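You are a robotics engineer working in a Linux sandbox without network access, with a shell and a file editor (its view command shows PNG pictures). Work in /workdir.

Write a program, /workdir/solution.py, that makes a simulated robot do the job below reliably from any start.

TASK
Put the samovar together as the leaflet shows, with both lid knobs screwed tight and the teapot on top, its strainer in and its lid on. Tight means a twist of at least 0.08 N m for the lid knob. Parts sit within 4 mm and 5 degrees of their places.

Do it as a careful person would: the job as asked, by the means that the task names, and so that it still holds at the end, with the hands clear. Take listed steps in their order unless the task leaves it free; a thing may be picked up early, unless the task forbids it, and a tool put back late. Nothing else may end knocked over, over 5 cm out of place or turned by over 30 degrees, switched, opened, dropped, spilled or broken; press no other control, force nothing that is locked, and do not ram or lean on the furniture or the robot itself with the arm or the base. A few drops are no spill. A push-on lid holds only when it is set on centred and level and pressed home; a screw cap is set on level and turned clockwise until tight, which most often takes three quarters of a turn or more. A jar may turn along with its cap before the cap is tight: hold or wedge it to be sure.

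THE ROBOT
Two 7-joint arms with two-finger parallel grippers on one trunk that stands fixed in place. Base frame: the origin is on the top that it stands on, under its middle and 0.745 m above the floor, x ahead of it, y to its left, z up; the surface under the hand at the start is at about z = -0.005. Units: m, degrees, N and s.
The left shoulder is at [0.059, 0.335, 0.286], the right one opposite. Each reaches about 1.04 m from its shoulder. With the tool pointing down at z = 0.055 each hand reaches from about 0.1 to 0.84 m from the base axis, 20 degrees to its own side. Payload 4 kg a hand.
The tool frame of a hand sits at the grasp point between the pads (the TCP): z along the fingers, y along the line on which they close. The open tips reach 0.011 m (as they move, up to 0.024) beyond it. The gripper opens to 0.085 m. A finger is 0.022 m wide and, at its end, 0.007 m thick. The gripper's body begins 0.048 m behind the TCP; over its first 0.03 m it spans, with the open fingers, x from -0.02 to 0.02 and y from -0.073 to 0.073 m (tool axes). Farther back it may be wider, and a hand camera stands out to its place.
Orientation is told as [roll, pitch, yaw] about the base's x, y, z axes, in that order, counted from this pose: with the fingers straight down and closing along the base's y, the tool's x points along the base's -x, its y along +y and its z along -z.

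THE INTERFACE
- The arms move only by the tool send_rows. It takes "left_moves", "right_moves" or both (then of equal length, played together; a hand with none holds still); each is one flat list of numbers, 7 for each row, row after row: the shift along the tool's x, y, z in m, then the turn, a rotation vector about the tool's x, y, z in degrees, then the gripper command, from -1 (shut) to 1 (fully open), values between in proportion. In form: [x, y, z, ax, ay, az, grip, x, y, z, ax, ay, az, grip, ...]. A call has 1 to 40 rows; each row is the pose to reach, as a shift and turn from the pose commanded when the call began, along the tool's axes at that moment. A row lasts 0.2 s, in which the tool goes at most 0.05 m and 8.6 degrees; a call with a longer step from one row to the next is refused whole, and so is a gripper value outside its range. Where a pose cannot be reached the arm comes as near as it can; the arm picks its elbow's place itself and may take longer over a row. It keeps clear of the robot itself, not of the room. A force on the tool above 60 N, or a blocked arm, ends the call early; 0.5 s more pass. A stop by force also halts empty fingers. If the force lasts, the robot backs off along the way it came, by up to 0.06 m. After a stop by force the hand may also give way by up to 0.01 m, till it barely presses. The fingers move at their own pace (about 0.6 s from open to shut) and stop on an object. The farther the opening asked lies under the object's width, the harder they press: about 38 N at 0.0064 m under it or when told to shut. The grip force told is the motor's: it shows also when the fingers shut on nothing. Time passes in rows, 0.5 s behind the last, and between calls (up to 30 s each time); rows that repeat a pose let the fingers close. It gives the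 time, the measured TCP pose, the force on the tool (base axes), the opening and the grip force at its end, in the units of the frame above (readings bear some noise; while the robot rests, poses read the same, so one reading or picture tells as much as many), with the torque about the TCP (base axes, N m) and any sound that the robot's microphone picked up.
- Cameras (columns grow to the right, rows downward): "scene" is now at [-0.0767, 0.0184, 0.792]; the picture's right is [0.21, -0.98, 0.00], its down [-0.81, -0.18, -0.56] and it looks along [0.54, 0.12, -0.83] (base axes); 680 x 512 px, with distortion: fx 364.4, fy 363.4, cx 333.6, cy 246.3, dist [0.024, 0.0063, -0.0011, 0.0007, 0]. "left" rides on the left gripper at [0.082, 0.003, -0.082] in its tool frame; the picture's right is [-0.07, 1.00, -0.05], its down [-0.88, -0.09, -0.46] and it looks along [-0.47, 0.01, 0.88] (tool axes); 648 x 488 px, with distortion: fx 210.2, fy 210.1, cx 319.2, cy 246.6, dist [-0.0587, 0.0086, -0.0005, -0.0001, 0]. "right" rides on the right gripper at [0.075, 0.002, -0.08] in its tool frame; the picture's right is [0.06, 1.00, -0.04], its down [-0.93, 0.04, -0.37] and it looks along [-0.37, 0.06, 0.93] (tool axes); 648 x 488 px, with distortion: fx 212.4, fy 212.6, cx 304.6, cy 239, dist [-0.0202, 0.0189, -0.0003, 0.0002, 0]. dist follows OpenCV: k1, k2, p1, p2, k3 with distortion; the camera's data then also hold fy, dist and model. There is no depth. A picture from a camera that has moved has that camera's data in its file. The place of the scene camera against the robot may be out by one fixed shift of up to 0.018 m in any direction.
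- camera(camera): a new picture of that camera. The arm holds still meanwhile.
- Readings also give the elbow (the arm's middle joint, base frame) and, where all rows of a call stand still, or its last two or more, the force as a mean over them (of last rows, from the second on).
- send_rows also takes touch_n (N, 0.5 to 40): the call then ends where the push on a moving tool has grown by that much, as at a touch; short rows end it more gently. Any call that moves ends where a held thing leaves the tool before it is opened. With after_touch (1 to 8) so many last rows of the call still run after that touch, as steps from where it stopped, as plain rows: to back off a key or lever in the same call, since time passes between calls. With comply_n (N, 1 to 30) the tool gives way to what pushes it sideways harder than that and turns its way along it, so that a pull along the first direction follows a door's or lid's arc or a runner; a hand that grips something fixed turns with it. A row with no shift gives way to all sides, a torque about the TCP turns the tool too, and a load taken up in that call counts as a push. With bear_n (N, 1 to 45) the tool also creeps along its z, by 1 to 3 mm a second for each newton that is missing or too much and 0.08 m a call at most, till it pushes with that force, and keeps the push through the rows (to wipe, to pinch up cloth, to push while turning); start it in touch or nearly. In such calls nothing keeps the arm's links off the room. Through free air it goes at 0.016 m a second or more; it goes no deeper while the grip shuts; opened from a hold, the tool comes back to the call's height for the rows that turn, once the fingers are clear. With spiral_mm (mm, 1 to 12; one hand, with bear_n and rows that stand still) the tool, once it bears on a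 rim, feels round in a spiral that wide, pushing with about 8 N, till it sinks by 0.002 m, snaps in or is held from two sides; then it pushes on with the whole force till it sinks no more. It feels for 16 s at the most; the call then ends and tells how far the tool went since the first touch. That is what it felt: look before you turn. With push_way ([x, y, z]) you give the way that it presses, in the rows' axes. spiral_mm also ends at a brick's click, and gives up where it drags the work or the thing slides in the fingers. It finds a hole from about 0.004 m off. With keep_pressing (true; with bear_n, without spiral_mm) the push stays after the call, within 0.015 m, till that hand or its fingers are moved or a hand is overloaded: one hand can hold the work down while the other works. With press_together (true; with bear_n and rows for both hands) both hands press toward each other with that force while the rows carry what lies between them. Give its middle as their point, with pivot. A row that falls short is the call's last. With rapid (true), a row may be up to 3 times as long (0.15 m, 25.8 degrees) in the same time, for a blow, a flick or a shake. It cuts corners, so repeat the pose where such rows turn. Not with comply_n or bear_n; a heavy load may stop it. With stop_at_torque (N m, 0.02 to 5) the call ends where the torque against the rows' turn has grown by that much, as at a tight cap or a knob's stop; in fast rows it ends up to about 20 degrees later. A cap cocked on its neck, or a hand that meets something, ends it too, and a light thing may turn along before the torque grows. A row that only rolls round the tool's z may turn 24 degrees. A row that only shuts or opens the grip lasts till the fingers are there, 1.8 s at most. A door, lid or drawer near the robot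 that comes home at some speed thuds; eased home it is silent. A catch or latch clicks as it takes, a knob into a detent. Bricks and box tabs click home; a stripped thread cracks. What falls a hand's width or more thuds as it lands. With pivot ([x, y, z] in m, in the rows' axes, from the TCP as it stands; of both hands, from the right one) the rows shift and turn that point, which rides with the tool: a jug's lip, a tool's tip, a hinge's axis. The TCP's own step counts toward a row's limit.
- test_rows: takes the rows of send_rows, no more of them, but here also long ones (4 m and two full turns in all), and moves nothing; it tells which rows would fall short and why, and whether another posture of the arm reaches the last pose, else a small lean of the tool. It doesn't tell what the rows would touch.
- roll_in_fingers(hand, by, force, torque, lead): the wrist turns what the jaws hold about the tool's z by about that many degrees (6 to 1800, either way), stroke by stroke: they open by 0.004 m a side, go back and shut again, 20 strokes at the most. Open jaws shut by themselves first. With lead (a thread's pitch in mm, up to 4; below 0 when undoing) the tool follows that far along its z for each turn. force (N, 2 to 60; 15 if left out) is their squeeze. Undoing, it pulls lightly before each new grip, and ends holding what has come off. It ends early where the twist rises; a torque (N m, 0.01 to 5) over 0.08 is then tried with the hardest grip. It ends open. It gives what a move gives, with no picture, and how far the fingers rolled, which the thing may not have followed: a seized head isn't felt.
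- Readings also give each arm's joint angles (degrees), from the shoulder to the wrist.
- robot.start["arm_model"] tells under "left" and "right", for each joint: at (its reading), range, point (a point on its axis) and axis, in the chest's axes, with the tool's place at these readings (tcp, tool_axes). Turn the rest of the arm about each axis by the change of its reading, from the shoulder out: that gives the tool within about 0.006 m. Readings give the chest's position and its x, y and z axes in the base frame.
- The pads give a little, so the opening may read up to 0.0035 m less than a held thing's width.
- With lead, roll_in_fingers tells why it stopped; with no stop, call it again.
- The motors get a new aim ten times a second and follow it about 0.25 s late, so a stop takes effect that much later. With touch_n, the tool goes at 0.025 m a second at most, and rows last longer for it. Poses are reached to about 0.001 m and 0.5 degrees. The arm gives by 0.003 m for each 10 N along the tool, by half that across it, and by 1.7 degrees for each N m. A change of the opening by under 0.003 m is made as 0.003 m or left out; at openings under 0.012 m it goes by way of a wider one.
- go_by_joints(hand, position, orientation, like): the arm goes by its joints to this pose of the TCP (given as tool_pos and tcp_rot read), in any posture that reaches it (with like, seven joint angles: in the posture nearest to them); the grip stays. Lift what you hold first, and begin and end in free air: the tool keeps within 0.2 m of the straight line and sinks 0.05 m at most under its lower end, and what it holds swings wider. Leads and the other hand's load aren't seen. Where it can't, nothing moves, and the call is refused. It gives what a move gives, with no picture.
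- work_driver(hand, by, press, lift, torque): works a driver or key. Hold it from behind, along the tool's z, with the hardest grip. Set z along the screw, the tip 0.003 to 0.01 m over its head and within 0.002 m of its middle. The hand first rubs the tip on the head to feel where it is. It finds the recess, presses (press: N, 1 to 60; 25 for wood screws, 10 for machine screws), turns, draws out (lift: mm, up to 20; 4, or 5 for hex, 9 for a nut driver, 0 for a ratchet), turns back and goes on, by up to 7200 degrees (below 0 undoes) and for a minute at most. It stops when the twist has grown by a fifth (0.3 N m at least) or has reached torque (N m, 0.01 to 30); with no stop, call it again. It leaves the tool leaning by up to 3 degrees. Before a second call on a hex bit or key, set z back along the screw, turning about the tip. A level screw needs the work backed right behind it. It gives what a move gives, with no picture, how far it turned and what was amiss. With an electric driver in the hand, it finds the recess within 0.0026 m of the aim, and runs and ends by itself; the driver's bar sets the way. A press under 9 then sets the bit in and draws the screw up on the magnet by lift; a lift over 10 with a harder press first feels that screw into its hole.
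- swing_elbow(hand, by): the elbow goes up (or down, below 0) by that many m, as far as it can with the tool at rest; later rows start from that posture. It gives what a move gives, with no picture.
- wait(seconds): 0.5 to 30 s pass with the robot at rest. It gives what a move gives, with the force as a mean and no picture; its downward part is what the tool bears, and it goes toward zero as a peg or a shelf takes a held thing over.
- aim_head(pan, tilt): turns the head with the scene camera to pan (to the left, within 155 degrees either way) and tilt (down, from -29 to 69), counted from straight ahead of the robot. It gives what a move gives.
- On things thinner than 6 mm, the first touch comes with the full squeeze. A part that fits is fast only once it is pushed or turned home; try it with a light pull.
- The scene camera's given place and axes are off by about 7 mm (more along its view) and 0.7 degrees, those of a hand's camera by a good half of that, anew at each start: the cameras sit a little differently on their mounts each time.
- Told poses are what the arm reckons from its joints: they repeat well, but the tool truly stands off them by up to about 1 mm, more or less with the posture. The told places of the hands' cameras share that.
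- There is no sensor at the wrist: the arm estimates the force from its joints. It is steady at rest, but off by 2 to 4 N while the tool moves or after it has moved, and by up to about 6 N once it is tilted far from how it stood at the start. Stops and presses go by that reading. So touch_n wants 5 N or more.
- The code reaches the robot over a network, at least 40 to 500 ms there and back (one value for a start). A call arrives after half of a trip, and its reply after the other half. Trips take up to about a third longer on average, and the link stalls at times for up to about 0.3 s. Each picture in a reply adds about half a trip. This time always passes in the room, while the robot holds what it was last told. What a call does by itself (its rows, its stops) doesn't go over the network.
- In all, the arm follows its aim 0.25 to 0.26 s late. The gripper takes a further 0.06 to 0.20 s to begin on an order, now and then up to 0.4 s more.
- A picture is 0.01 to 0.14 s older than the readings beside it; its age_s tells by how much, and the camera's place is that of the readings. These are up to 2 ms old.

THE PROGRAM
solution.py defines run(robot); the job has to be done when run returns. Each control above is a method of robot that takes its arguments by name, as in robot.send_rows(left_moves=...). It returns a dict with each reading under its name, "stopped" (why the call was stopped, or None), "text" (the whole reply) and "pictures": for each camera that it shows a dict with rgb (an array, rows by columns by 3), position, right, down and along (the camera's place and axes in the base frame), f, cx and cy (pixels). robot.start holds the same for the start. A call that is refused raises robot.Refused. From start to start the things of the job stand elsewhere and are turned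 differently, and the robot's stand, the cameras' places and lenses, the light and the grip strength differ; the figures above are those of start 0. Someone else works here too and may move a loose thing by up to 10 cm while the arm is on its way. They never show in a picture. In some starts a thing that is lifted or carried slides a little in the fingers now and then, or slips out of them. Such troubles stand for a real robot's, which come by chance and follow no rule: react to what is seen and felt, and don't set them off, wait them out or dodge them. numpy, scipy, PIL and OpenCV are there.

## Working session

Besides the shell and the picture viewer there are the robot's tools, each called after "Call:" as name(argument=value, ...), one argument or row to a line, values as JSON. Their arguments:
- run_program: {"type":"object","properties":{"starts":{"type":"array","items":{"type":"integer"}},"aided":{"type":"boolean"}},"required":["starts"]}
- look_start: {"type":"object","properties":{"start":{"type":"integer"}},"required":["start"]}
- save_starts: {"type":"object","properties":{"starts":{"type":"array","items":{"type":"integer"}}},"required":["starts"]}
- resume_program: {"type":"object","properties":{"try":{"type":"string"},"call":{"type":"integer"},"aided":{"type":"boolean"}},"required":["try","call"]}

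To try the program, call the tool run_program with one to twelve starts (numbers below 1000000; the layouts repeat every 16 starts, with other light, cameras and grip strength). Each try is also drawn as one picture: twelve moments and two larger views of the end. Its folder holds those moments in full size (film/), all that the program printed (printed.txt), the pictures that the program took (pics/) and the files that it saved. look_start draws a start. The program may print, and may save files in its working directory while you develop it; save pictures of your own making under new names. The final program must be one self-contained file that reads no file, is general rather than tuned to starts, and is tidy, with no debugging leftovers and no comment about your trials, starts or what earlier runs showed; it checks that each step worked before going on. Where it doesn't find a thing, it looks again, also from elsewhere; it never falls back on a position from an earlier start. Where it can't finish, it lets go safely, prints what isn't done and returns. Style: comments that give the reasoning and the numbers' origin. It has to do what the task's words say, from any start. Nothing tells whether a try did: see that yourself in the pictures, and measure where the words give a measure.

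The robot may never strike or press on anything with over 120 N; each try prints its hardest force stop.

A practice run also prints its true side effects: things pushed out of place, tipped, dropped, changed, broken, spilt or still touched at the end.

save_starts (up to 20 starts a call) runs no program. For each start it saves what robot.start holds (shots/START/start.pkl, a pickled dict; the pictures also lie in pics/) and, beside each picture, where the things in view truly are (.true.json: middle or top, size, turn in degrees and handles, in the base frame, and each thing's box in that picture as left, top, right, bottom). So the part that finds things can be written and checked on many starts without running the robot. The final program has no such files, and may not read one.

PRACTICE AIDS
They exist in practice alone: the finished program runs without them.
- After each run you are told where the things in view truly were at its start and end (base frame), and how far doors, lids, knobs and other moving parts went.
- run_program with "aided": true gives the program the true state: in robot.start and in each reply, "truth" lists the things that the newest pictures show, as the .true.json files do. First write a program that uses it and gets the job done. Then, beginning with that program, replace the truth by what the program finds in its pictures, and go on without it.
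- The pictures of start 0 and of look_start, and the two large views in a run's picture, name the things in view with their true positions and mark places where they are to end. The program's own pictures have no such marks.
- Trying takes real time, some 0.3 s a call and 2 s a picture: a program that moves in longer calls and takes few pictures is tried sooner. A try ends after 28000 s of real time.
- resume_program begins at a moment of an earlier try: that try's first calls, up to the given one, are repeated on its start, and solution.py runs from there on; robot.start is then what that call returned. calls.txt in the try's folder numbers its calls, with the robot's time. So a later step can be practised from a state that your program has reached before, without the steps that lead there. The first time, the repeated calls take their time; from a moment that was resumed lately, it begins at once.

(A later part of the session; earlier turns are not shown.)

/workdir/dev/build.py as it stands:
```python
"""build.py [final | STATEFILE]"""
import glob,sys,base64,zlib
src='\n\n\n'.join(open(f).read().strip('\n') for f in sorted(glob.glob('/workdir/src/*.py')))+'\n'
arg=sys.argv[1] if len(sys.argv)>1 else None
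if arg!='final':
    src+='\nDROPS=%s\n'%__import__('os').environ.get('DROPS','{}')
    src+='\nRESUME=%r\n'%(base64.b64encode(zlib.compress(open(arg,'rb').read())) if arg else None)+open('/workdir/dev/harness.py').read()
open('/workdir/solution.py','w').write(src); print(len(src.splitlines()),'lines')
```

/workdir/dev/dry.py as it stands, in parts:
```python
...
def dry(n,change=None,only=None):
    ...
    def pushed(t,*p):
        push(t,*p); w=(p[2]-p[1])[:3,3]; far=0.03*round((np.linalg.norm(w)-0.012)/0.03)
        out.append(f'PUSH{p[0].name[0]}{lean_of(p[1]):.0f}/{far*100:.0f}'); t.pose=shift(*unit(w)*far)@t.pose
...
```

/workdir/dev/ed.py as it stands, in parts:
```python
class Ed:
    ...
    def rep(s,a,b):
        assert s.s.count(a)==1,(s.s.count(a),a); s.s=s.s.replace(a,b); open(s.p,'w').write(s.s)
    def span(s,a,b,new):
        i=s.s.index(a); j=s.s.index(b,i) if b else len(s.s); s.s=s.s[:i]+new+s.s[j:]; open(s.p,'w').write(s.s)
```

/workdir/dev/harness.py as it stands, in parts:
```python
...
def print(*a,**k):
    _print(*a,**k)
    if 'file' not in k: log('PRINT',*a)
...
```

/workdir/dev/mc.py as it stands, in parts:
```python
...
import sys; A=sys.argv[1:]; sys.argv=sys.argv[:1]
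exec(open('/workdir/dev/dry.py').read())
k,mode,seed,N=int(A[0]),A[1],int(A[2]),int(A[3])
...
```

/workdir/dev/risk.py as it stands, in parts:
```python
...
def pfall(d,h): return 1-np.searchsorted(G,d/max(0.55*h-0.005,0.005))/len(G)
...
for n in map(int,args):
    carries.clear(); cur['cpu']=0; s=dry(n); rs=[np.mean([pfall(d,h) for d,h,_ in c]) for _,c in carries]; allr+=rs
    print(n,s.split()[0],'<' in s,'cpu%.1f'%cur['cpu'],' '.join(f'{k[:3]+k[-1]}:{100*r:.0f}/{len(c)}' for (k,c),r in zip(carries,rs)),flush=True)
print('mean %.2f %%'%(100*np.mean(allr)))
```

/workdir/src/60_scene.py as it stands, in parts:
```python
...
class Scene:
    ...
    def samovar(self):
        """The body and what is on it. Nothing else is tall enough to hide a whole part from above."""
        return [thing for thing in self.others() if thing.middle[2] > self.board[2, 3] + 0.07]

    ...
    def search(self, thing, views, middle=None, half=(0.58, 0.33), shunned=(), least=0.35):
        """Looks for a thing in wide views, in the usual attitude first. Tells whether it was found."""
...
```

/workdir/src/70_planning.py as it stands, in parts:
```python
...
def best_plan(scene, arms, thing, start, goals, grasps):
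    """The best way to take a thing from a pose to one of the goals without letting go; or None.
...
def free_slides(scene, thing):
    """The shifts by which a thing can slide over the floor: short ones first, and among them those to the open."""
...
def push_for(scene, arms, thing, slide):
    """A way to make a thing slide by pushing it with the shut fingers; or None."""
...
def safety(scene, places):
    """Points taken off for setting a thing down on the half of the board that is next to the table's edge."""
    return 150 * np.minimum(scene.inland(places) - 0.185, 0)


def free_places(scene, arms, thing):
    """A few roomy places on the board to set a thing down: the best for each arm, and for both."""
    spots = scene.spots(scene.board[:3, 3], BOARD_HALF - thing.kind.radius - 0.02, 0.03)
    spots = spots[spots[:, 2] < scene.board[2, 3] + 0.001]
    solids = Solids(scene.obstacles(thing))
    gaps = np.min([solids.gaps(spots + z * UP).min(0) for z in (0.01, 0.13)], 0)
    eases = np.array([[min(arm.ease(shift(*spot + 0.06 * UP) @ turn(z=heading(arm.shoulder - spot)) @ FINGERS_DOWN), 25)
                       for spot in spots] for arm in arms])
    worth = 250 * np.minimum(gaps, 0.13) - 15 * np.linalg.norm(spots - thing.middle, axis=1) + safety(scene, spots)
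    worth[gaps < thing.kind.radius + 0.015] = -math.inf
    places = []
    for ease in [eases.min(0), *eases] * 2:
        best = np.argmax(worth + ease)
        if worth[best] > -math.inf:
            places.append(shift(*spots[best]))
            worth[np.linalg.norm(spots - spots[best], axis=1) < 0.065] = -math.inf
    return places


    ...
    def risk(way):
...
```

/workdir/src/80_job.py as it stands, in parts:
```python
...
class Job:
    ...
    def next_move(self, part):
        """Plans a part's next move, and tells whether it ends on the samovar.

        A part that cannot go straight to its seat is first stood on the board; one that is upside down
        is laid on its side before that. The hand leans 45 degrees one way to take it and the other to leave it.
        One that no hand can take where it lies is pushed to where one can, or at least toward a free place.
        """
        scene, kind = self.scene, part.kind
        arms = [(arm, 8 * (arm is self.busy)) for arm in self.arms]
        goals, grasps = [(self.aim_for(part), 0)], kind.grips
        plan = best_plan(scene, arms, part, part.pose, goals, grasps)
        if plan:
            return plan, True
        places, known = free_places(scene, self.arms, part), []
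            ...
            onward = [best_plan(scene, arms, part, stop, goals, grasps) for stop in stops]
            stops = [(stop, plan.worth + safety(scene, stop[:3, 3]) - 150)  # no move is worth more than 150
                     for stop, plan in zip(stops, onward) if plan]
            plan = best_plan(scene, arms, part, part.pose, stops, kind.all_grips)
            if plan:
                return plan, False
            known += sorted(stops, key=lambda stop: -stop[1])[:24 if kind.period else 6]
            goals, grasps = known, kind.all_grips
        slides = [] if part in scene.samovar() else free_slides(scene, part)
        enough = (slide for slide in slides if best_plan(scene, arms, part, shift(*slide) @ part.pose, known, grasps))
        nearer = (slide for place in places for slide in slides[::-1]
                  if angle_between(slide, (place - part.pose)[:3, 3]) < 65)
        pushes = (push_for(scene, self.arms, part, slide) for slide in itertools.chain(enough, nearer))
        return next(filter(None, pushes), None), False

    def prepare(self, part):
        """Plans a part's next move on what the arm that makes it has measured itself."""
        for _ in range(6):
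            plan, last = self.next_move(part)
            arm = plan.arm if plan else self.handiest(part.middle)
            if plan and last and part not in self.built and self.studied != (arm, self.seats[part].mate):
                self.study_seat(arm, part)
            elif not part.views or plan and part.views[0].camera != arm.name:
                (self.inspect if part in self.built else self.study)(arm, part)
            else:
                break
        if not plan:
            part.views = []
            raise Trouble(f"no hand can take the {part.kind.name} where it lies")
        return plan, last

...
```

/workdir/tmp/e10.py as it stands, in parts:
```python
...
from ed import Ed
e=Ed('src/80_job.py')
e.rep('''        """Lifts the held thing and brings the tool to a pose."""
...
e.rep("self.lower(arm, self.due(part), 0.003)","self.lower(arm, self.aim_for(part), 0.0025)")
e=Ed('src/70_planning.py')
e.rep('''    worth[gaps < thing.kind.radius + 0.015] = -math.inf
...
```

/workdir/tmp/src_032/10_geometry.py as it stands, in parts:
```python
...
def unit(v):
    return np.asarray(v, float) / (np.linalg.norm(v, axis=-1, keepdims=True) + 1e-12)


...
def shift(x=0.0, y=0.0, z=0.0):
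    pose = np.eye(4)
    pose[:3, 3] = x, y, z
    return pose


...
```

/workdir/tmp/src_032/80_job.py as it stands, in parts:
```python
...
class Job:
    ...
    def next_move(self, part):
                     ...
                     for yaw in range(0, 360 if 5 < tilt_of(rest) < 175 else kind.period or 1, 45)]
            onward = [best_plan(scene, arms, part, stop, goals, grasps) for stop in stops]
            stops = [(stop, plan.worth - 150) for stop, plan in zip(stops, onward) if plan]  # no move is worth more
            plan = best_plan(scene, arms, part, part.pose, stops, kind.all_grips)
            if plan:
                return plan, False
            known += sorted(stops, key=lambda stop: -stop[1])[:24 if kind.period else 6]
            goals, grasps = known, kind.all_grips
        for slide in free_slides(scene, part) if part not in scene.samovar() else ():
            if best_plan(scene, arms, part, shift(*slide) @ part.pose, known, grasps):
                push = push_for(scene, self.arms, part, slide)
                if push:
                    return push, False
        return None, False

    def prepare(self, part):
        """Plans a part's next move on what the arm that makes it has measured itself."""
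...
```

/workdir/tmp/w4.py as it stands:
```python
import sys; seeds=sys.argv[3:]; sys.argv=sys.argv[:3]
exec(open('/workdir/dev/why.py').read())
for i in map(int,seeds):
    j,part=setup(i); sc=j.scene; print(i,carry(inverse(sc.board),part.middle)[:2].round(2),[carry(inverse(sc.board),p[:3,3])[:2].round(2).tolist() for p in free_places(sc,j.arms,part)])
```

```bash
cd /workdir; kill -- -$(cat /tmp/bash_jobs.1000/74495ae2c48d/pid) 2>/dev/null; export OMP_NUM_THREADS=1 OPENBLAS_NUM_THREADS=1; python3 - <<'E'
import sys; sys.path.insert(0,'dev')
from ed import Ed
e=Ed('src/70_planning.py')
e.rep(" + safety(scene, spots)\n","\n")
e.rep('''    for ease in [eases.min(0), *eases] * 2:
        best = np.argmax(worth + ease)
''','''    for care, ease in itertools.product((0, safety(scene, spots)), (eases.min(0), *eases)):
        best = np.argmax(worth + care + ease)
''')
e.rep('"""A few roomy places on the board to set a thing down: the best for each arm, and for both."""','"""Places on the board to set a thing down: a roomy one and a safe one for each arm, and for both."""')
E
python3 tmp/w4.py 0 far 503 509; ( (for s in 503 ; do timeout 200 python3 dev/mc.py 0 far $s 1; done) > tmp/r0.txt 2>&1 & (timeout 270 python3 dev/mc.py 0 far 509 1) > tmp/r1.txt 2>&1; wait); cat tmp/r0.txt tmp/r1.txt | cut -c1-190
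```

```text
503 [ 0.4  -0.16] [[-0.1, -0.05], [0.11, -0.02], [0.32, 0.01], [0.2, 0.01], [0.26, -0.02], [-0.25, -0.08]]
509 [0.37 0.07] [[-0.1, -0.08], [0.02, -0.11], [0.29, -0.02], [0.2, 0.01], [0.11, -0.02], [0.17, 0.07]]
503 4 [ 0.403 -0.216] [0.3 0.4] t100 h-107 95s cpu8 tape:l45/55w tape:r0/0w
509 15 [0.373 0.009] [0.1  0.16] t100 h1 169s cpu49 PUSHr20/3 tape:r5/105w tape:l50/50w tape:r0/0w
```

```bash
cd /workdir; export OMP_NUM_THREADS=1 OPENBLAS_NUM_THREADS=1; python3 - <<'E'
import sys; sys.path.insert(0,'dev')
from ed import Ed
e=Ed('src/80_job.py')
e.span('        slides = [] if part','    def prepare','''        slides, again = itertools.tee(slide for slide in free_slides(scene, part) if part not in scene.samovar()
                                      and best_plan(scene, arms, part, shift(*slide) @ part.pose, known, grasps))
        slides = itertools.chain(slides, (0.02 * unit(slide) for slide in again))
        return next(filter(None, (push_for(scene, self.arms, part, slide) for slide in slides)), None), False

''')
e.rep("or at least toward a free place.","if need be 2 cm at a time.")
e=Ed('dev/dry.py')
e.rep("far=0.03*round((np.linalg.norm(w)-0.012)/0.03)","far=min((0.02,0.03,0.06,0.09),key=lambda f:min(abs(np.linalg.norm(w)-f-b) for b in (0.006,0.018)))")
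E
( (for s in 503 506; do timeout 280 python3 dev/mc.py 2 near $s 1; done) > tmp/r0.txt 2>&1 & (timeout 270 python3 dev/mc.py 2 near 515 1; timeout 290 python3 dev/mc.py 7 far 502 1) > tmp/r1.txt 2>&1; wait); cat tmp/r0.txt tmp/r1.txt | cut -c1-190
```

```text
503 4 [0.002 0.126] [ 0.31 -0.13] t90 h-36 21s cpu63 <no hand can take the lid knob where it lies>
506 9 [-0.081  0.069] [ 0.32 -0.19] t90 h-103 41s cpu172 PUSHr40/2 <no hand can take the lid knob where it lies>
502 3 [-0.104  0.085] [ 0.44 -0.19] t138 h-63 25s cpu94 <no hand can take the teapot lid where it lies>
```

```bash
cd /workdir; export OMP_NUM_THREADS=1 OPENBLAS_NUM_THREADS=1; python3 - <<'E'
import sys; sys.path.insert(0,'dev')
from ed import Ed
e=Ed('src/80_job.py')
e.span('        slides, again = ','    def prepare','''        for slide in free_slides(scene, part) if part not in scene.samovar() else ():
            if best_plan(scene, arms, part, shift(*slide) @ part.pose, known, grasps):
                push = push_for(scene, self.arms, part, slide)
                if push:
                    return push, False
        return None, False

''')
e.rep(", if need be 2 cm at a time.",".")
e=Ed('dev/risk.py')
e.rep("; allr+=rs","; allr+=rs; allb+=[np.mean([pfall(math.hypot(x,d-0.255)-0.11,h) for d,h,x in c[:25]]) for k,c in carries if k in('lid knob','teapot lid')]")
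e.rep("allr=[]","allr=[]; allb=[]")
e.rep("print('mean %.2f %%'%(100*np.mean(allr)))","print('mean %.2f %% body %.1f %%'%(100*np.mean(allr),100*np.mean(allb)))")
E
(python3 dev/risk.py 0 1 2 3 4 5 6 7 > tmp/r0.txt 2>&1 & SRC=/workdir/tmp/src_032 python3 dev/risk.py 0 1 2 3 4 5 6 7 > tmp/r1.txt 2>&1; wait); cat tmp/r0.txt; tail -1 tmp/r1.txt
```

```text
0 666s False cpu0.2 tape:1/19 lidd:0/27 lidb:0/28 lidb:0/45 lidb:0/33 lidb:0/36 lidb:0/39 lidb:0/24 cron:0/27 teat:1/43 strr:2/36 tead:2/36
1 694s False cpu0.2 tape:1/20 lidd:0/36 lidb:2/34 lidb:0/48 lidb:0/31 lidb:0/32 lidb:0/48 lidb:0/25 cron:0/32 teat:1/45 strr:2/36 tead:2/35
2 673s False cpu0.3 tape:0/19 lidd:0/26 lidb:0/34 lidb:0/44 lidb:0/36 lidb:0/43 lidb:0/44 lidb:0/24 cron:0/29 teat:1/42 strr:2/34 tead:2/38
3 668s False cpu0.3 tape:0/20 lidd:0/27 lidb:0/32 lidb:0/39 lidb:0/32 lidb:0/39 lidb:0/39 lidb:0/25 cron:0/29 teat:1/31 strr:1/37 tead:1/34
4 659s False cpu0.2 tape:0/18 lidd:0/26 lidb:0/42 lidb:0/32 lidb:0/26 lidb:0/49 lidb:1/23 cron:0/34 teat:1/46 strr:2/36 tead:2/35
5 665s False cpu0.2 tape:1/28 lidd:0/27 lidb:14/48 lidb:0/21 lidb:0/35 lidb:0/48 lidb:0/23 cron:0/30 teat:0/29 strr:1/31 tead:2/34
6 647s False cpu0.2 tape:0/20 lidd:0/31 lidb:0/38 lidb:0/37 lidb:0/39 lidb:0/25 cron:0/29 teat:0/43 strr:2/33 tead:1/32
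7 674s False cpu0.3 tape:1/21 lidd:0/23 lidb:1/40 lidb:2/47 lidb:0/17 lidb:1/40 lidb:1/27 cron:1/34 teat:0/30 strr:2/47 tead:1/35
mean 0.70 % body 9.1 %
mean 1.29 % body 13.7 %
```

```bash
cd /workdir; export OMP_NUM_THREADS=1 OPENBLAS_NUM_THREADS=1; (python3 dev/dry.py 8 9 10 11 > tmp/r0.txt 2>&1 & python3 dev/dry.py 12 13 14 15 > tmp/r1.txt 2>&1; wait); cat tmp/r0.txt tmp/r1.txt | cut -c1-220; python3 dev/build.py
```

```text
8 689s cpu23 11v tape:l15/15w lidd:l10/10 lidb:l30/60 lidb:l0/0 lidb:l0/90 lidb:l45/45 lidb:l0/0 cron:r0/0 teat:r8/8 strr:l29/30 tead:r15/15
9 619s cpu14 10v tape:r1/0w lidd:r0/0 lidb:r45/45 lidb:r0/0 lidb:r45/45 lidb:r0/0 cron:r0/0 teat:r0/0 strr:r15/15 tead:r0/0
10 624s cpu23 10v tape:r15/15w lidd:r0/0 lidb:r30/60 lidb:r0/0 lidb:r0/90 lidb:r30/60 lidb:r0/0 cron:r0/0 teat:r0/0 strr:r0/0 tead:r0/0
11 636s cpu27 11v tape:r0/0w lidd:r0/0 lidb:r45/135 lidb:r45/45 lidb:r0/0 lidb:r30/60 lidb:r0/0 cron:r1/0 teat:r1/0 strr:r15/15 tead:r0/0
12 680s cpu28 11v tape:l0/0w lidd:r0/0 lidb:l60/30 lidb:l0/0 lidb:l15/75 lidb:l45/45 lidb:l0/0 cron:r0/0 teat:r0/0 strr:r15/15 tead:r15/15
13 671s cpu36 11v tape:l1/0w lidd:r0/0 lidb:r15/105 lidb:r30/60 lidb:r0/0 lidb:r0/90 lidb:r30/60 lidb:r0/0 cron:r0/0 teat:r0/0 strr:r0/0 tead:r15/15
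14 691s cpu29 11v tape:l0/0w lidd:r0/0 lidb:l30/120 lidb:r45/45 lidb:r0/0 lidb:l30/60 lidb:l0/0 cron:r0/0 teat:r0/0 strr:r15/15 tead:r15/15
15 642s cpu28 10v tape:r0/0w lidd:r0/0 lidb:l45/45 lidb:l0/0 lidb:r0/90 lidb:r30/60 lidb:r0/0 cron:r0/0 teat:r1/0 strr:r1/0 tead:r0/0
2156 lines
```

Call:
run_program(
  starts=[321,312,325,326,327,329,330,331],
  aided=true,
)

```text
start 321: the program ran to its end; ended at 1107 s after 549 calls; force stops 0; side effects: none; picture: runs/033_start321/film.png
truly, at the start (base frame, m): tap handle middle [0.472, 0.164, 0.037], turned 127.0 degrees; samovar lid middle [0.673, -0.271, 0.023], turned 28.0 degrees; samovar crown middle [0.364, 0.186, 0.03], turned 39.0 degrees; dotted teapot middle [0.157, 0.07, 0.041], turned -39.0 degrees; tea strainer middle [0.793, -0.129, 0.024], turned -155.0 degrees; teapot lid middle [0.193, 0.224, 0.019], turned -59.0 degrees; lid knob middle [0.6, 0.012, 0.017], turned 59.0 degrees; lid knob middle [0.519, 0.113, 0.017], turned 87.0 degrees; samovar body middle [0.43, -0.04, 0.085], turned 140.0 degrees; wooden block middle [0.431, 0.126, 0.015], turned -130.0 degrees; blue board middle [0.445, -0.022, 0.0], turned 140.0 degrees
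truly, at the end (base frame, m): tap handle middle [0.485, 0.026, 0.109], turned 143.0 degrees; samovar lid middle [0.408, -0.067, 0.176], turned 141.0 degrees; samovar crown middle [0.408, -0.067, 0.193], turned -38.0 degrees; dotted teapot middle [0.407, -0.067, 0.238], turned 141.0 degrees; tea strainer middle [0.407, -0.067, 0.263], turned 36.0 degrees; teapot lid middle [0.408, -0.068, 0.29], turned 65.0 degrees; lid knob middle [0.455, -0.106, 0.183], turned -159.0 degrees; lid knob middle [0.36, -0.028, 0.183], turned -143.0 degrees; samovar leaflet middle [0.41, -0.475, 0.128], turned 147.0 degrees; open gherkin jar middle [0.062, -0.619, 0.175], turned -130.0 degrees
Trouble: the right arm stopped: stopped in row 8 (right hand): the held thing left the tool; the commanded pose is now the measured one.
Trouble: the right arm stopped: stopped in row 1 (right hand): the held thing left the tool; the commanded pose is now the measured one.
The samovar is put together.

start 312: the program ran to its end; ended at 1076 s after 474 calls; force stops 0; side effects: none; picture: runs/033_start312/film.png
truly, at the start (base frame, m): tap handle middle [0.249, 0.358, 0.023], turned 147.0 degrees; samovar lid middle [0.754, 0.089, 0.018], turned -35.0 degrees; samovar crown middle [0.28, 0.244, 0.025], turned 151.0 degrees; dotted teapot middle [0.276, 0.077, 0.036], turned -114.0 degrees; tea strainer middle [0.855, 0.303, 0.019], turned -130.0 degrees; teapot lid middle [0.122, 0.2, 0.005], turned -116.0 degrees; lid knob middle [0.478, 0.298, 0.012], turned 144.0 degrees; lid knob middle [0.536, 0.315, 0.012], turned -150.0 degrees; samovar body middle [0.519, 0.145, 0.08], turned 177.0 degrees; blue board middle [0.52, 0.169, -0.005], turned 177.0 degrees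; wooden block middle [0.421, 0.28, 0.01], turned -93.0 degrees
truly, at the end (base frame, m): tap handle middle [0.523, 0.231, 0.104], turned 178.0 degrees; samovar lid middle [0.516, 0.111, 0.171], turned -4.0 degrees; samovar crown middle [0.517, 0.111, 0.188], turned 109.0 degrees; dotted teapot middle [0.516, 0.111, 0.233], turned 177.0 degrees; tea strainer middle [0.516, 0.111, 0.258], turned -148.0 degrees; teapot lid middle [0.516, 0.111, 0.285], turned -56.0 degrees; lid knob middle [0.578, 0.107, 0.178], turned 89.0 degrees; lid knob middle [0.454, 0.115, 0.178], turned 73.0 degrees; gherkin middle [0.546, -0.548, 0.161], turned 27.0 degrees; tin lid middle [0.498, -0.656, 0.115], turned -93.0 degrees; gherkin middle [0.556, -0.521, 0.16], turned -13.0 degrees; open gherkin jar middle [0.564, -0.539, 0.17], turned -93.0 degrees; gherkin middle [0.573, -0.558, 0.157], turned -93.0 degrees; gherkin middle [0.583, -0.531, 0.158], turned -53.0 degrees
Trouble: the lid knob is not where it was.
Trouble: the right arm stopped: stopped in row 8 (right hand): the held thing left the tool; the commanded pose is now the measured one.
The samovar is put together.

start 325: the program ran to its end; ended at 851 s after 391 calls; force stops 0; side effects: none; picture: runs/033_start325/film.png
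truly, at the start (base frame, m): tap handle middle [0.462, 0.138, 0.036], turned -128.0 degrees; samovar lid middle [0.585, -0.199, 0.022], turned -98.0 degrees; samovar crown middle [0.335, 0.208, 0.029], turned -56.0 degrees; dotted teapot middle [0.197, 0.084, 0.04], turned -172.0 degrees; tea strainer middle [0.141, 0.149, 0.023], turned -112.0 degrees; teapot lid middle [0.757, -0.122, 0.018], turned -110.0 degrees; lid knob middle [0.56, 0.055, 0.016], turned 35.0 degrees; lid knob middle [0.544, 0.152, 0.007], turned 68.0 degrees; samovar body middle [0.415, -0.034, 0.084], turned 137.0 degrees; blue board middle [0.432, -0.017, -0.001], turned 137.0 degrees; wooden block middle [0.426, 0.132, 0.014], turned -133.0 degrees
truly, at the end (base frame, m): tap handle middle [0.473, 0.029, 0.108], turned -43.0 degrees; samovar lid middle [0.392, -0.06, 0.175], turned -43.0 degrees; samovar crown middle [0.392, -0.061, 0.192], turned -111.0 degrees; dotted teapot middle [0.391, -0.06, 0.237], turned 137.0 degrees; tea strainer middle [0.393, -0.061, 0.262], turned -114.0 degrees; teapot lid middle [0.393, -0.06, 0.289], turned -88.0 degrees; lid knob middle [0.347, -0.017, 0.182], turned -29.0 degrees; lid knob middle [0.437, -0.102, 0.182], turned -75.0 degrees; samovar leaflet middle [0.396, -0.471, 0.127], turned 120.0 degrees; gherkin middle [0.036, -0.597, 0.162], turned -93.0 degrees; gherkin middle [0.021, -0.572, 0.164], turned -53.0 degrees; open gherkin jar middle [0.016, -0.592, 0.174], turned -133.0 degrees; gherkin middle [0.011, -0.612, 0.161], turned -133.0 degrees; gherkin middle [-0.004, -0.587, 0.165], turned -13.0 degrees
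The samovar is put together.

start 326: the program ran to its end; ended at 1192 s after 475 calls; force stops 0; side effects: none; picture: runs/033_start326/film.png
truly, at the start (base frame, m): tap handle middle [0.61, 0.011, 0.033], turned 154.0 degrees; samovar lid middle [0.654, -0.284, 0.019], turned 50.0 degrees; samovar crown middle [0.343, 0.234, 0.026], turned -176.0 degrees; dotted teapot middle [0.228, 0.092, 0.037], turned -34.0 degrees; tea strainer middle [0.77, -0.107, 0.02], turned 22.0 degrees; teapot lid middle [0.152, 0.208, 0.015], turned 9.0 degrees; lid knob middle [0.605, -0.064, 0.013], turned -127.0 degrees; lid knob middle [0.558, -0.157, 0.013], turned -122.0 degrees; samovar body middle [0.424, -0.026, 0.081], turned 137.0 degrees; samovar leaflet middle [0.428, -0.45, 0.124], turned 148.0 degrees; blue board middle [0.44, -0.008, -0.004], turned 137.0 degrees; wooden block middle [0.435, 0.14, 0.011], turned -133.0 degrees
truly, at the end (base frame, m): tap handle middle [0.482, 0.036, 0.105], turned 137.0 degrees; samovar lid middle [0.4, -0.052, 0.172], turned 137.0 degrees; samovar crown middle [0.4, -0.052, 0.189], turned 125.0 degrees; dotted teapot middle [0.399, -0.053, 0.234], turned 137.0 degrees; tea strainer middle [0.4, -0.054, 0.259], turned 48.0 degrees; teapot lid middle [0.4, -0.054, 0.286], turned 59.0 degrees; lid knob middle [0.354, -0.01, 0.179], turned 120.0 degrees; lid knob middle [0.445, -0.094, 0.179], turned 168.0 degrees; samovar leaflet middle [0.428, -0.45, 0.124], turned 148.0 degrees; gherkin middle [0.025, -0.587, 0.161], turned -101.0 degrees; gherkin middle [0.016, -0.615, 0.159], turned -141.0 degrees; open gherkin jar middle [0.007, -0.597, 0.171], turned 179.0 degrees; gherkin middle [-0.003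, -0.578, 0.162], turned -61.0 degrees; gherkin middle [-0.012, -0.606, 0.158], turned 179.0 degrees
Trouble: the knob did not come tight.
Trouble: the lid knob is not where it was.
The samovar is put together.

start 327: the program ran to its end; ended at 899 s after 470 calls; force stops 0; side effects: none; picture: runs/033_start327/film.png
truly, at the start (base frame, m): tap handle middle [0.45, 0.318, 0.038], turned -154.0 degrees; samovar lid middle [0.764, 0.062, 0.024], turned 70.0 degrees; samovar crown middle [0.325, 0.238, 0.031], turned -115.0 degrees; dotted teapot middle [0.247, 0.113, 0.042], turned -178.0 degrees; tea strainer middle [0.196, 0.308, 0.025], turned 76.0 degrees; teapot lid middle [0.856, 0.256, 0.02], turned 41.0 degrees; lid knob middle [0.643, 0.259, 0.018], turned -152.0 degrees; lid knob middle [0.787, 0.28, 0.018], turned -129.0 degrees; samovar body middle [0.51, 0.133, 0.086], turned 175.0 degrees; wooden block middle [0.417, 0.271, 0.016], turned -95.0 degrees; blue board middle [0.512, 0.157, 0.001], turned 175.0 degrees
truly, at the end (base frame, m): tap handle middle [0.523, 0.218, 0.11], turned 174.0 degrees; samovar lid middle [0.508, 0.096, 0.177], turned -7.0 degrees; samovar crown middle [0.509, 0.097, 0.194], turned -138.0 degrees; dotted teapot middle [0.508, 0.097, 0.239], turned 173.0 degrees; tea strainer middle [0.51, 0.097, 0.264], turned -127.0 degrees; teapot lid middle [0.509, 0.097, 0.291], turned 26.0 degrees; lid knob middle [0.57, 0.088, 0.184], turned 81.0 degrees; lid knob middle [0.447, 0.104, 0.184], turned 86.0 degrees; gherkin middle [0.518, -0.561, 0.167], turned 25.0 degrees; tin lid middle [0.467, -0.667, 0.121], turned -95.0 degrees; gherkin middle [0.529, -0.533, 0.166], turned -15.0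 degrees; open gherkin jar middle [0.537, -0.552, 0.176], turned -95.0 degrees; gherkin middle [0.545, -0.571, 0.163], turned -95.0 degrees; gherkin middle [0.556, -0.544, 0.164], turned -55.0 degrees
Trouble: the lid knob is not where it was.
The samovar is put together.

start 329: the program ran to its end; ended at 774 s after 393 calls; force stops 0; side effects: none; picture: runs/033_start329/film.png
truly, at the start (base frame, m): tap handle middle [0.576, -0.058, 0.035], turned -137.0 degrees; samovar lid middle [0.541, -0.33, 0.021], turned -46.0 degrees; samovar crown middle [0.307, 0.187, 0.028], turned -4.0 degrees; dotted teapot middle [0.157, 0.092, 0.039], turned -50.0 degrees; tea strainer middle [0.176, 0.258, 0.022], turned -39.0 degrees; teapot lid middle [0.657, -0.153, 0.017], turned -63.0 degrees; lid knob middle [0.505, 0.04, 0.015], turned 135.0 degrees; lid knob middle [0.703, -0.212, 0.015], turned 91.0 degrees; samovar body middle [0.353, -0.06, 0.083], turned 130.0 degrees; blue board middle [0.371, -0.044, -0.002], turned 130.0 degrees; wooden block middle [0.383, 0.104, 0.013], turned -140.0 degrees
truly, at the end (base frame, m): tap handle middle [0.419, -0.004, 0.107], turned -50.0 degrees; samovar lid middle [0.326, -0.082, 0.174], turned -49.0 degrees; samovar crown middle [0.327, -0.083, 0.191], turned -67.0 degrees; dotted teapot middle [0.327, -0.082, 0.236], turned 130.0 degrees; tea strainer middle [0.326, -0.082, 0.261], turned -32.0 degrees; teapot lid middle [0.326, -0.083, 0.288], turned -31.0 degrees; lid knob middle [0.285, -0.036, 0.181], turned -16.0 degrees; lid knob middle [0.367, -0.129, 0.181], turned -137.0 degrees; samovar leaflet middle [0.371, -0.497, 0.126], turned 128.0 degrees
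Trouble: the teapot is not where it was.
The samovar is put together.

start 330: the program ran to its end; ended at 793 s after 407 calls; force stops 0; side effects: none; picture: runs/033_start330/film.png
truly, at the start (base frame, m): tap handle middle [0.511, 0.085, 0.031], turned 52.0 degrees; samovar lid middle [0.597, -0.215, 0.017], turned 60.0 degrees; samovar crown middle [0.373, 0.2, 0.024], turned 174.0 degrees; dotted teapot middle [0.167, 0.072, 0.035], turned 134.0 degrees; tea strainer middle [0.718, -0.174, 0.019], turned 101.0 degrees; teapot lid middle [0.186, 0.201, 0.014], turned 78.0 degrees; lid knob middle [0.591, 0.013, 0.011], turned 145.0 degrees; lid knob middle [0.718, -0.126, 0.011], turned -122.0 degrees; samovar body middle [0.409, -0.064, 0.079], turned 140.0 degrees; wooden block middle [0.413, 0.102, 0.009], turned -130.0 degrees; blue board middle [0.425, -0.046, -0.005], turned 140.0 degrees
truly, at the end (base frame, m): tap handle middle [0.465, 0.001, 0.103], turned -41.0 degrees; samovar lid middle [0.386, -0.091, 0.17], turned 140.0 degrees; samovar crown middle [0.386, -0.092, 0.187], turned 126.0 degrees; dotted teapot middle [0.386, -0.091, 0.232], turned 139.0 degrees; tea strainer middle [0.387, -0.091, 0.258], turned 117.0 degrees; teapot lid middle [0.387, -0.091, 0.285], turned 58.0 degrees; lid knob middle [0.338, -0.052, 0.177], turned 78.0 degrees; lid knob middle [0.433, -0.131, 0.177], turned 79.0 degrees; samovar leaflet middle [0.436, -0.464, 0.123], turned 142.0 degrees; gherkin middle [0.054, -0.643, 0.158], turned -90.0 degrees; gherkin middle [0.037, -0.618, 0.159], turned -50.0 degrees; open gherkin jar middle [0.033, -0.638, 0.169], turned -130.0 degrees; gherkin middle [0.029, -0.659, 0.156],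 turned -130.0 degrees; gherkin middle [0.013, -0.634, 0.161], turned -10.0 degrees
The samovar is put together.

start 331: the program ran to its end; ended at 913 s after 405 calls; force stops 0; side effects: none; picture: runs/033_start331/film.png
truly, at the start (base frame, m): tap handle middle [0.525, 0.119, 0.038], turned -172.0 degrees; samovar lid middle [0.6, -0.2, 0.024], turned 57.0 degrees; samovar crown middle [0.382, 0.269, 0.031], turned 8.0 degrees; dotted teapot middle [0.223, 0.119, 0.042], turned 124.0 degrees; tea strainer middle [0.755, -0.141, 0.026], turned -130.0 degrees; teapot lid middle [0.279, 0.331, 0.021], turned 46.0 degrees; lid knob middle [0.664, 0.053, 0.012], turned 16.0 degrees; lid knob middle [0.704, -0.077, 0.019], turned 103.0 degrees; wooden block middle [0.434, 0.152, 0.016], turned -132.0 degrees; samovar body middle [0.425, -0.014, 0.086], turned 138.0 degrees; blue board middle [0.441, 0.003, 0.002], turned 138.0 degrees
truly, at the end (base frame, m): tap handle middle [0.482, 0.049, 0.11], turned 138.0 degrees; samovar lid middle [0.401, -0.04, 0.177], turned 138.0 degrees; samovar crown middle [0.402, -0.04, 0.194], turned -41.0 degrees; dotted teapot middle [0.401, -0.04, 0.239], turned 138.0 degrees; tea strainer middle [0.402, -0.04, 0.265], turned -121.0 degrees; teapot lid middle [0.402, -0.04, 0.292], turned 10.0 degrees; lid knob middle [0.355, 0.001, 0.184], turned -110.0 degrees; lid knob middle [0.447, -0.082, 0.184], turned -114.0 degrees; gherkin middle [0.051, -0.581, 0.165], turned -92.0 degrees; samovar leaflet middle [0.463, -0.447, 0.13], turned 143.0 degrees; gherkin middle [0.035, -0.556, 0.166], turned -52.0 degrees; open gherkin jar middle [0.031, -0.576, 0.176], turned -132.0 degrees; gherkin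 middle [0.026, -0.596, 0.163], turned -132.0 degrees; gherkin middle [0.01, -0.571, 0.168], turned -12.0 degrees
The samovar is put together.
```

```bash
cd /workdir; grep -n -B22 -A32 "screw.*TROUBLE" runs/033_start326/log.txt | grep -v -E " level |PRINT" | cut -c1-210; grep -E "inspect" runs/033_start321/log.txt | cut -c1-200; grep -E "level (tap|body)" runs/033_start321/log.txt | cut -c1-200 | tail -8
```

```text
50- 107  275.7 close_on left lid knob grasp(w0.025 tilt 60) ->  0.0248 q[-24  73   7  37 -36  81 -65] F[ 0.5 -1.6  4.5] 
51- 108  275.7 REF left lid knob [[-0.0,-0.5,0.86603,-0.01687],[-1.0,0.0,0.0,-0.0],[-0.0,-0.86603,-0.5,0.02958],[0.0,0.0,0.0,1.0]]
52- 113  287.6 check_hold left ->  err[0.3 0.6 0.6] tilt 0.6/1 like 0.83 moved [-0.   0.6 -0.1] [-0.  -0.1 -0.2] 
53- 116  293.3 lower left  0.0080 -> 0.0001 off [ 0.4 -0.1] q[-22  79 -24  52 -57  37 112] F[-0.3 -1.6  5.1] 
54- 118  296.9 == advance lid knob
58- 126  321.6 study_seat right lid knob ->  base err[-1.8 -1.1 -0.6] tilt 0.0/0 yaw -0.1 
59- 133  335.8 study right lid knob ->  err[-1.1  0.9 -0.3] tilt 0.1/0 at [ 0.621 -0.29   0.015] like 0.82 
60- 133  335.8 prepare lid knob -> plan(122 right grasp(w0.025 tilt 0) to [ 0.352 -0.011  0.163] tilt 0) True  
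61- 135  341.9 still_there lid knob True 0.2 mm like 0.77
62- 137  346.2 still_there lid knob True 0.3 mm like 0.82
63- 138  348.8 close_on right lid knob grasp(w0.025 tilt 0) ->  0.0248 q[ -6  52  18  80 -18  51 -72] F[ 0.3 -2.6  2.2] 
64- 141  355.4 close_on right lid knob grasp(w0.025 tilt 0) ->  0.0248 q[ 6 50 -5 80  5 50  0] F[-0.5 -0.8  1.6] 
65- 142  355.4 REF right lid knob [[1.0,-0.0,0.0,0.0],[-0.0,-1.0,0.0,0.0],[0.0,0.0,-1.0,0.0384],[0.0,0.0,0.0,1.0]]
66- 146  365.3 check_hold right ->  err[ 0.1 -4.  -4.9] tilt 0.2/0 like 0.78 moved [ 0.5 -0.4  0.3] [ 0.   0.1 -0. ] 
67- 149  371.8 ! send_rows stopped in row 9 (right hand): the force on the tool changed by as much as was asked; the commanded pose now lies on the row's line, as far along as t  
68- 149  371.8 lower right  0.0170 -> 0.0036 off [-0.4 -0.2] q[ 32  24  22  97 -10  61 -50] F[ 0.8 -1.7  1.5] 
69- 176  451.8 run_down right ->  q[ 28  25  28  97 -13  61 -68] F[ 1.2 -0.9  1.5] 
70- 177  454.6 ! roll_in_fingers the jaws are shut, and hold nothing  0.0
71- 178  457.1 ! roll_in_fingers the jaws are shut, and hold nothing  0.0
72: 178  457.1 screw right TROUBLE the knob did not come tight like -1.00
73- 178  457.1 advance lid knob TROUBLE the knob did not come tight like -1.00
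75- 180  461.1 recover  ->   
76- 180  461.1 == advance lid knob
80- 184  468.2 pin_askew lid knob False err[-22.4  90.5   1.7] tilt 0.0/90 like -0.02
81- 184  468.2 inspect right lid knob TROUBLE the lid knob is not where it was like 0.18
82- 184  468.2 advance lid knob TROUBLE the lid knob is not where it was like 0.18
84- 184  468.2 recover  ->   
85- 184  468.2 == advance lid knob
86- 192  484.0 seek lid knob ->  err[-0.1 -1.4 -0.4] tilt 90.0/90 like 0.75 
87- 197  502.3 study left lid knob ->  err[ 0.9 -1.   1.5] tilt 90.0/90 at [ 0.376 -0.102  0.177] like 0.76 
88- 197  502.3 prepare lid knob -> plan(32 left grasp(w0.025 tilt 45) to [ 0.682 -0.225  0.001] tilt 0) False  
89- 199  507.7 still_there lid knob True 1.2 mm like 0.45
90- 201  511.9 still_there lid knob True 0.8 mm like 0.32
91- 202  514.6 close_on left lid knob grasp(w0.025 tilt 45) ->  0.0248 q[-36  36  13  99 -61  65 -53] F[ 1.3 -0.3  1.6] 
92- 203  514.6 REF left lid knob [[-0.0,-0.70711,0.70711,-0.01042],[-1.0,0.0,0.0,-0.0],[-0.0,-0.70711,-0.70711,0.03292],[0.0,0.0,0.0,1.0]]
93- 209  529.6 check_hold left ->  err[-1.1 -1.1  0.9] tilt 0.1/0 like 0.81 moved [0.4 0.1 0.2] [-0.  0.  0.] 
94- 212  535.3 lower left  0.0080 -> 0.0000 off [0.3 0.7] q[-63  74  23  47  26  39 -79] F[-0.5 -1.8  2.1] 
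95- 214  539.1 == advance lid knob
99- 222  563.3 study_seat right lid knob ->  base err[-1.6 -1.6 -0.9] tilt 0.0/0 yaw 0.0 
100- 229  577.5 study right lid knob ->  err[-0.8 -0.2 -0.3] tilt 0.1/0 at [ 0.682 -0.223  0.015] like 0.87 
101- 229  577.5 prepare lid knob -> plan(122 right grasp(w0.025 tilt 0) to [ 0.352 -0.011  0.163] tilt 0) True  
102- 232  581.4 still_there lid knob True 0.5 mm like 0.92
103- 234  585.6 still_there lid knob True 0.4 mm like 0.94
104- 235  588.3 close_on right lid knob grasp(w0.025 tilt 0) ->  0.0248 q[ 20  60 -24  62  23  63  73] F[ 0.3 -1.   2.3] 
  64  155.3 inspect right tap handle ->  tap:0.9/-2.8 
  79  174.7 inspect right tap handle ->  tap:0.2/0.8 
 106  216.4 inspect right lid ->  tap:0.8/3.4 lid:1.0/0.2 
 224  460.4 inspect right lid knob ->  tap:0.6/2.8 lid:1.4/1.3 lid:0.5/0.0 
 342  696.4 inspect right lid knob ->  tap:0.6/2.6 lid:0.8/0.2 lid:0.4/0.0 lid:0.2/-0.0 
 368  737.6 inspect right crown ->  tap:0.3/2.5 lid:0.5/0.1 lid:0.3/0.0 lid:0.1/-0.0 cro:0.6/-0.0 
 392  778.0 inspect right teapot ->  tap:0.4/2.5 lid:0.5/-0.3 lid:0.6/0.0 lid:0.5/0.0 cro:0.5/-0.0 tea:0.7/-0.2 
 524 1063.7 inspect right strainer ->  tap:0.2/3.2 lid:0.8/0.0 lid:0.3/0.0 lid:0.6/-0.0 cro:0.9/0.0 tea:0.5/0.0 str:0.4/0.0 
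 548 1102.4 inspect right teapot lid ->  tap:1.3/3.7 lid:0.4/0.6 lid:0.2/-0.0 lid:0.3/-0.0 cro:0.6/-0.0 tea:1.4/0.6 str:0.4/0.0 tea:0.7/-0.0 
 392  778.0 level body   -> True err[ 0.6 -0.  -0.2] tilt 0.0/0 yaw 0.4 like 0.62 
 392  778.0 level tap handle   -> True err[-0.3 -0.   0.8] tilt 0.0/0 yaw -0.1 like 0.65 
 498 1018.8 level body   -> True err[ 0.3 -0.4 -0.2] tilt 0.0/0 yaw 0.6 like 0.57 
 498 1018.8 level tap handle   -> True err[-0.7 -0.   0.8] tilt 0.0/0 yaw 0.3 like 0.64 
 524 1063.7 level body   -> True err[ 0.2 -0.5 -0.2] tilt 0.0/0 yaw 0.5 like 0.57 
 524 1063.7 level tap handle   -> True err[-0.6  0.1  0.8] tilt 0.0/0 yaw 0.7 like 0.66 
 548 1102.4 level body   -> True err[ 0.7  0.3 -0.2] tilt 0.0/0 yaw 0.2 like 0.56 
 548 1102.4 level tap handle   -> True err[-0.7  0.2  0.8] tilt 0.0/0 yaw 0.8 like 0.65 
```

```bash
cd /workdir; python3 - <<'E'
import re,glob,numpy as np,collections
low=collections.defaultdict(list); yaw=[]; holds=[]
for f in sorted(glob.glob('runs/02[3-9]*/log.txt')+glob.glob('runs/03*/log.txt')):
    held=None; last=False
    for l in open(f):
        m=re.search(r'close_on \w+ ([a-z ]+) grasp',l)
        if m: held=m[1]
        if ' prepare ' in l: last=' True' in l
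        m=re.search(r' lower \w+ +([\d.]+) -> (-?[\d.]+)',l)
        if m and last and float(m[1])>0.004: low[held].append(float(m[2])*1000)
        m=re.search(r'level tap handle +-> True .* yaw (-?[\d.]+)',l)
        if m: yaw.append(float(m[1]))
        m=re.search(r'check_hold \w+ ->  err\[(.*?)\].*moved \[(.*?)\]',l)
        if m:
            e=np.array(m[1].split(),float); mv=np.array(m[2].split(),float)
            if np.linalg.norm(e)>3.5 or np.linalg.norm(mv)>1.5: holds.append((f[5:-8],l.split()[0],held,l[l.index('err'):].strip()[:110]))
for k,v in low.items():
    v=np.array(v); print(k,len(v),np.percentile(v,[0,5,50,90]).round(1),np.sort(v[v>1.5]).round(1).tolist()[:45])
yaw=np.array(yaw); print(len(yaw),yaw.std(),np.sort(np.abs(yaw))[-12:])
print(len(holds))
for h in holds[-45:]: print(*h)
E
```

```text
tap handle 64 [-1.  -0.4  0.6  2.8] [1.7, 1.7, 1.9, 1.9, 2.0, 2.3, 2.3, 2.8, 2.8, 2.8, 3.0, 3.5, 3.7, 3.9, 10.0, 18.6]
lid 59 [-1.2 -0.7 -0.1  0.3] []
lid knob 171 [-2.1 -0.5  1.2  7.1] [1.6, 1.6, 1.8, 1.9, 1.9, 1.9, 1.9, 2.0, 2.2, 2.2, 2.5, 3.6, 4.4, 4.5, 4.9, 5.3, 5.3, 5.6, 5.7, 5.7, 5.7, 5.8, 5.8, 5.9, 5.9, 5.9, 6.0, 6.1, 6.1, 6.2, 6.2, 6.3, 6.3, 6.3, 6.3, 6.4, 6.4, 6.4, 6.5, 6.5, 6.6, 6.7, 6.7, 6.7, 6.7]
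crown 56 [-1.  -0.8 -0.   0.9] [1.8, 3.0]
teapot 53 [-0.5 -0.1  0.5  1.3] [1.7]
strainer 49 [-0.9 -0.3  0.6  2.8] [1.7, 1.8, 2.1, 2.8, 2.8, 3.3, 3.7, 3.9, 5.4]
teapot lid 55 [-0.8 -0.2  0.9  5. ] [1.6, 1.7, 1.8, 4.7, 5.2, 5.2, 5.3, 5.3, 5.3, 5.5]
872 0.688691303208037 [2.1 2.1 2.2 2.3 2.3 2.6 2.7 2.7 2.9 3.  3.1 3.6]
46
023_start232 103 lid err[-1.   0.4 -0.9] tilt 1.2/1 yaw -0.7 like 0.69 moved [ 3.4 -0.2  1.6] [ 0.  -1.1  0.6]
023_start232 158 lid knob err[0.5 0.6 0.5] tilt 0.4/1 like 0.81 moved [ 0.2 -0.1 -2.1] [0.  0.4 0. ]
023_start232 363 crown err[-1.4 -0.3 -1. ] tilt 0.3/1 like 0.74 moved [-1.7  0.4  0. ] [-0.1 -0.1 -1.3]
023_start236 174 lid knob err[-0.6 -3.6 -1.8] tilt 0.0/0 like 0.91 moved [ 0.6 -0.   0.3] [ 0.   0.1 -0.1]
023_start236 384 crown err[-0.2  0.6  0. ] tilt 0.1/0 like 0.72 moved [-1.7 -0.1 -0.4] [ 0.1  0.  -1.3]
023_start239 82 lid err[1.  0.1 0.1] tilt 0.7/1 yaw 1.5 like 0.60 moved [4.7 0.8 1.4] [-0.  -0.6 -1.2]
024_start244 78 lid err[ 0.6 -0.3 -1.1] tilt 4.8/1 yaw 1.0 like 0.68 moved [-6.1  0.2  2.1] [-0.1  4.8 -0.5]
024_start244 422 strainer err[ 1.4 -2.7  5.7] tilt 0.4/6 like 0.56 moved [-0.   0.4  0.1] [-0.   0.1  0. ]
024_start247 520 crown err[-0.2  0.4  0.4] tilt 1.0/0 like 0.69 moved [-1.   0.8  5.9] [-1.  -0.4 -0.1]
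024_start248 321 lid knob err[-2.7  1.2 -2.3] tilt 0.3/0 like 0.80 moved [1.1 0.2 0.8] [-0.   0.2  0. ]
024_start255 196 lid knob err[ 0.6 -1.5 -0.5] tilt 2.3/1 like 0.86 moved [-0.8 -0.4  2.2] [ 0.3  2.1 -1. ]
026_start256 162 lid knob err[ 0.1 -0.2 -2.1] tilt 1.4/1 like 0.78 moved [ 1.8 -0.2  2.1] [-0.5 -1.3 -0.2]
026_start256 443 crown err[-0.5  0.1  0.8] tilt 0.7/0 like 0.74 moved [-0.9  0.8  3.9] [-0.5  0.4 -0.4]
026_start256 524 strainer err[0.4 0.5 1. ] tilt 0.1/0 like 0.78 moved [-4.2  0.2 -1.3] [-0.1 -0.2 -0.1]
026_start258 100 tap handle err[-0.2 -3.7  2.1] tilt 105.5/125 yaw -0.4 like 0.78 moved [-0.4 -0.1  2. ] [0.  5.5 0.5]
026_start258 121 tap handle err[-1.  -1.4 -4.3] tilt 99.7/102 yaw 1.0 like 0.47 moved [-0.3  0.2 -0.3] [-0.  -0.1 -0.2]
026_start258 467 lid knob err[ 1.3 -2.4 -1.6] tilt 2.1/0 like 0.91 moved [ 0.2 -0.3  2.9] [ 0.3  2.  -0.9]
026_start264 550 teapot lid err[ 0.8 -1.5 -3.6] tilt 50.1/50 like 0.54 moved [-0.8 -0.  -0.6] [-0.  -0.1  0.1]
026_start266 176 lid knob err[-0.4  0.9 -2.7] tilt 3.3/2 like 0.87 moved [-5.3 -0.4 -2.7] [ 0.   3.2 -0.1]
026_start266 518 crown err[-0.9 -0.3 -0.1] tilt 1.4/1 like 0.78 moved [-1.   1.3  7.2] [-1.3 -0.3 -0.2]
026_start270 156 tap handle err[ 1.2 -0.5  3.9] tilt 2.0/2 yaw -0.1 like 0.59 moved [ 0.7 -0.2  5. ] [-0.1 -1.9  0. ]
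026_start270 507 lid knob err[ 0.6 -2.4 -0.5] tilt 1.4/1 like 0.89 moved [-1.2 -0.7  2.3] [ 0.3  1.4 -0.5]
026_start270 626 lid knob err[ 1.3 -0.6  0.7] tilt 0.1/1 like 0.73 moved [-1.4 -0.4 -1. ] [ 0.  -0.2  0.1]
026_start270 656 lid knob err[ 0.2  0.2 -0.3] tilt 0.8/2 like 0.89 moved [ 3.6 -0.3 -0.5] [ 0.1  0.8 -0.1]
026_start270 728 crown err[-0.   1.   0.2] tilt 0.1/0 like 0.74 moved [-1.5 -0.2 -0.3] [ 0.1 -0.  -1.1]
026_start270 1130 teapot lid err[2.1 1.7 3.1] tilt 0.4/0 like 0.56 moved [1.1 0.  0.7] [-0.   0.3  0. ]
027_start259 447 teapot lid err[0.5 0.1 0.8] tilt 3.0/0 like 0.71 moved [ 3.3 -0.1  3.9] [ 0.2 -3.  -0.4]
027_start273 167 lid knob err[-2.6  0.3 -1.3] tilt 0.3/2 like 0.90 moved [ 1.4 -0.1  1. ] [ 0.   0.2 -0. ]
027_start276 282 lid knob err[-0.8  1.4 -0.6] tilt 0.4/2 like 0.87 moved [ 1.4 -0.   1. ] [ 0.   0.2 -0. ]
027_start280 367 crown err[-1.2  0.1  0.5] tilt 0.2/0 like 0.72 moved [-1.7  0.1 -0. ] [-0.  -0.1 -1.3]
027_start281 105 lid knob err[-1.9 -4.4  2. ] tilt 3.8/0 like 0.78 moved [ 2.9  0.3 -5.5] [-0.1  3.9  0.3]
029_start287 174 tap handle err[-0.6  1.   3.4] tilt 1.9/4 yaw 0.0 like 0.69 moved [ 0.7 -0.9  2.1] [ 1.7  1.3 -1.7]
031_start302 91 tap handle err[ 1.2 -0.2  4.3] tilt 0.1/0 yaw -0.1 like 0.60 moved [1.2 0.  1.2] [-0.  -0.1  0. ]
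031_start302 166 lid knob err[-0.9 -2.7  1.2] tilt 1.5/0 like 0.89 moved [ 1.4  0.5 -3.3] [-0.1  1.7  0.1]
031_start302 254 lid knob err[-0.2  0.2  0.2] tilt 1.1/1 like 0.84 moved [-2.3  1.  -1.6] [-0.2  0.5 -0.9]
031_start304 244 lid knob err[0.6 0.4 1. ] tilt 0.7/1 like 0.83 moved [-1.8  0.5 -3.8] [-0.   0.2  0.8]
031_start304 395 teapot err[0.5 1.1 5.6] tilt 0.1/1 yaw 5.6 like 0.36 moved [ 0.  -0.1 -0. ] [ 0.  -0.  -0.8]
031_start307 329 lid knob err[-0.  -0.1  0.9] tilt 0.4/1 like 0.93 moved [3.6 0.3 0.3] [-0.4  0.3  0.1]
031_start312 478 teapot lid err[-0.9  0.7 -1.3] tilt 53.4/54 like 0.66 moved [0.9 0.7 2.7] [-0.3 -2.7  4.3]
033_start312 186 lid knob err[0.4 1.3 1.7] tilt 89.8/88 like 0.94 moved [-0.1  0.  -3.8] [ 0.  -0.2  0.2]
033_start321 55 tap handle err[0.3 0.7 3.2] tilt 1.4/0 yaw -0.3 like 0.70 moved [ 0.8 -0.3  2.9] [-0.1 -1.3 -0.2]
033_start321 383 teapot err[ 1.  -0.2  1.8] tilt 1.5/1 yaw -0.4 like 0.54 moved [0.1 0.5 3.7] [-0.3  1.5 -4.3]
033_start326 146 lid knob err[ 0.1 -4.  -4.9] tilt 0.2/0 like 0.78 moved [ 0.5 -0.4  0.3] [ 0.   0.1 -0. ]
033_start326 303 lid knob err[-0.7 -0.6  1.5] tilt 1.1/0 like 0.80 moved [-0.7  0.1 -3.6] [-0.   1.1 -0.1]
033_start326 464 teapot lid err[-0.5  0.2  0.3] tilt 1.0/0 like 0.69 moved [ 0.5 -0.2  4.9] [ 0.3 -0.9  0. ]
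```

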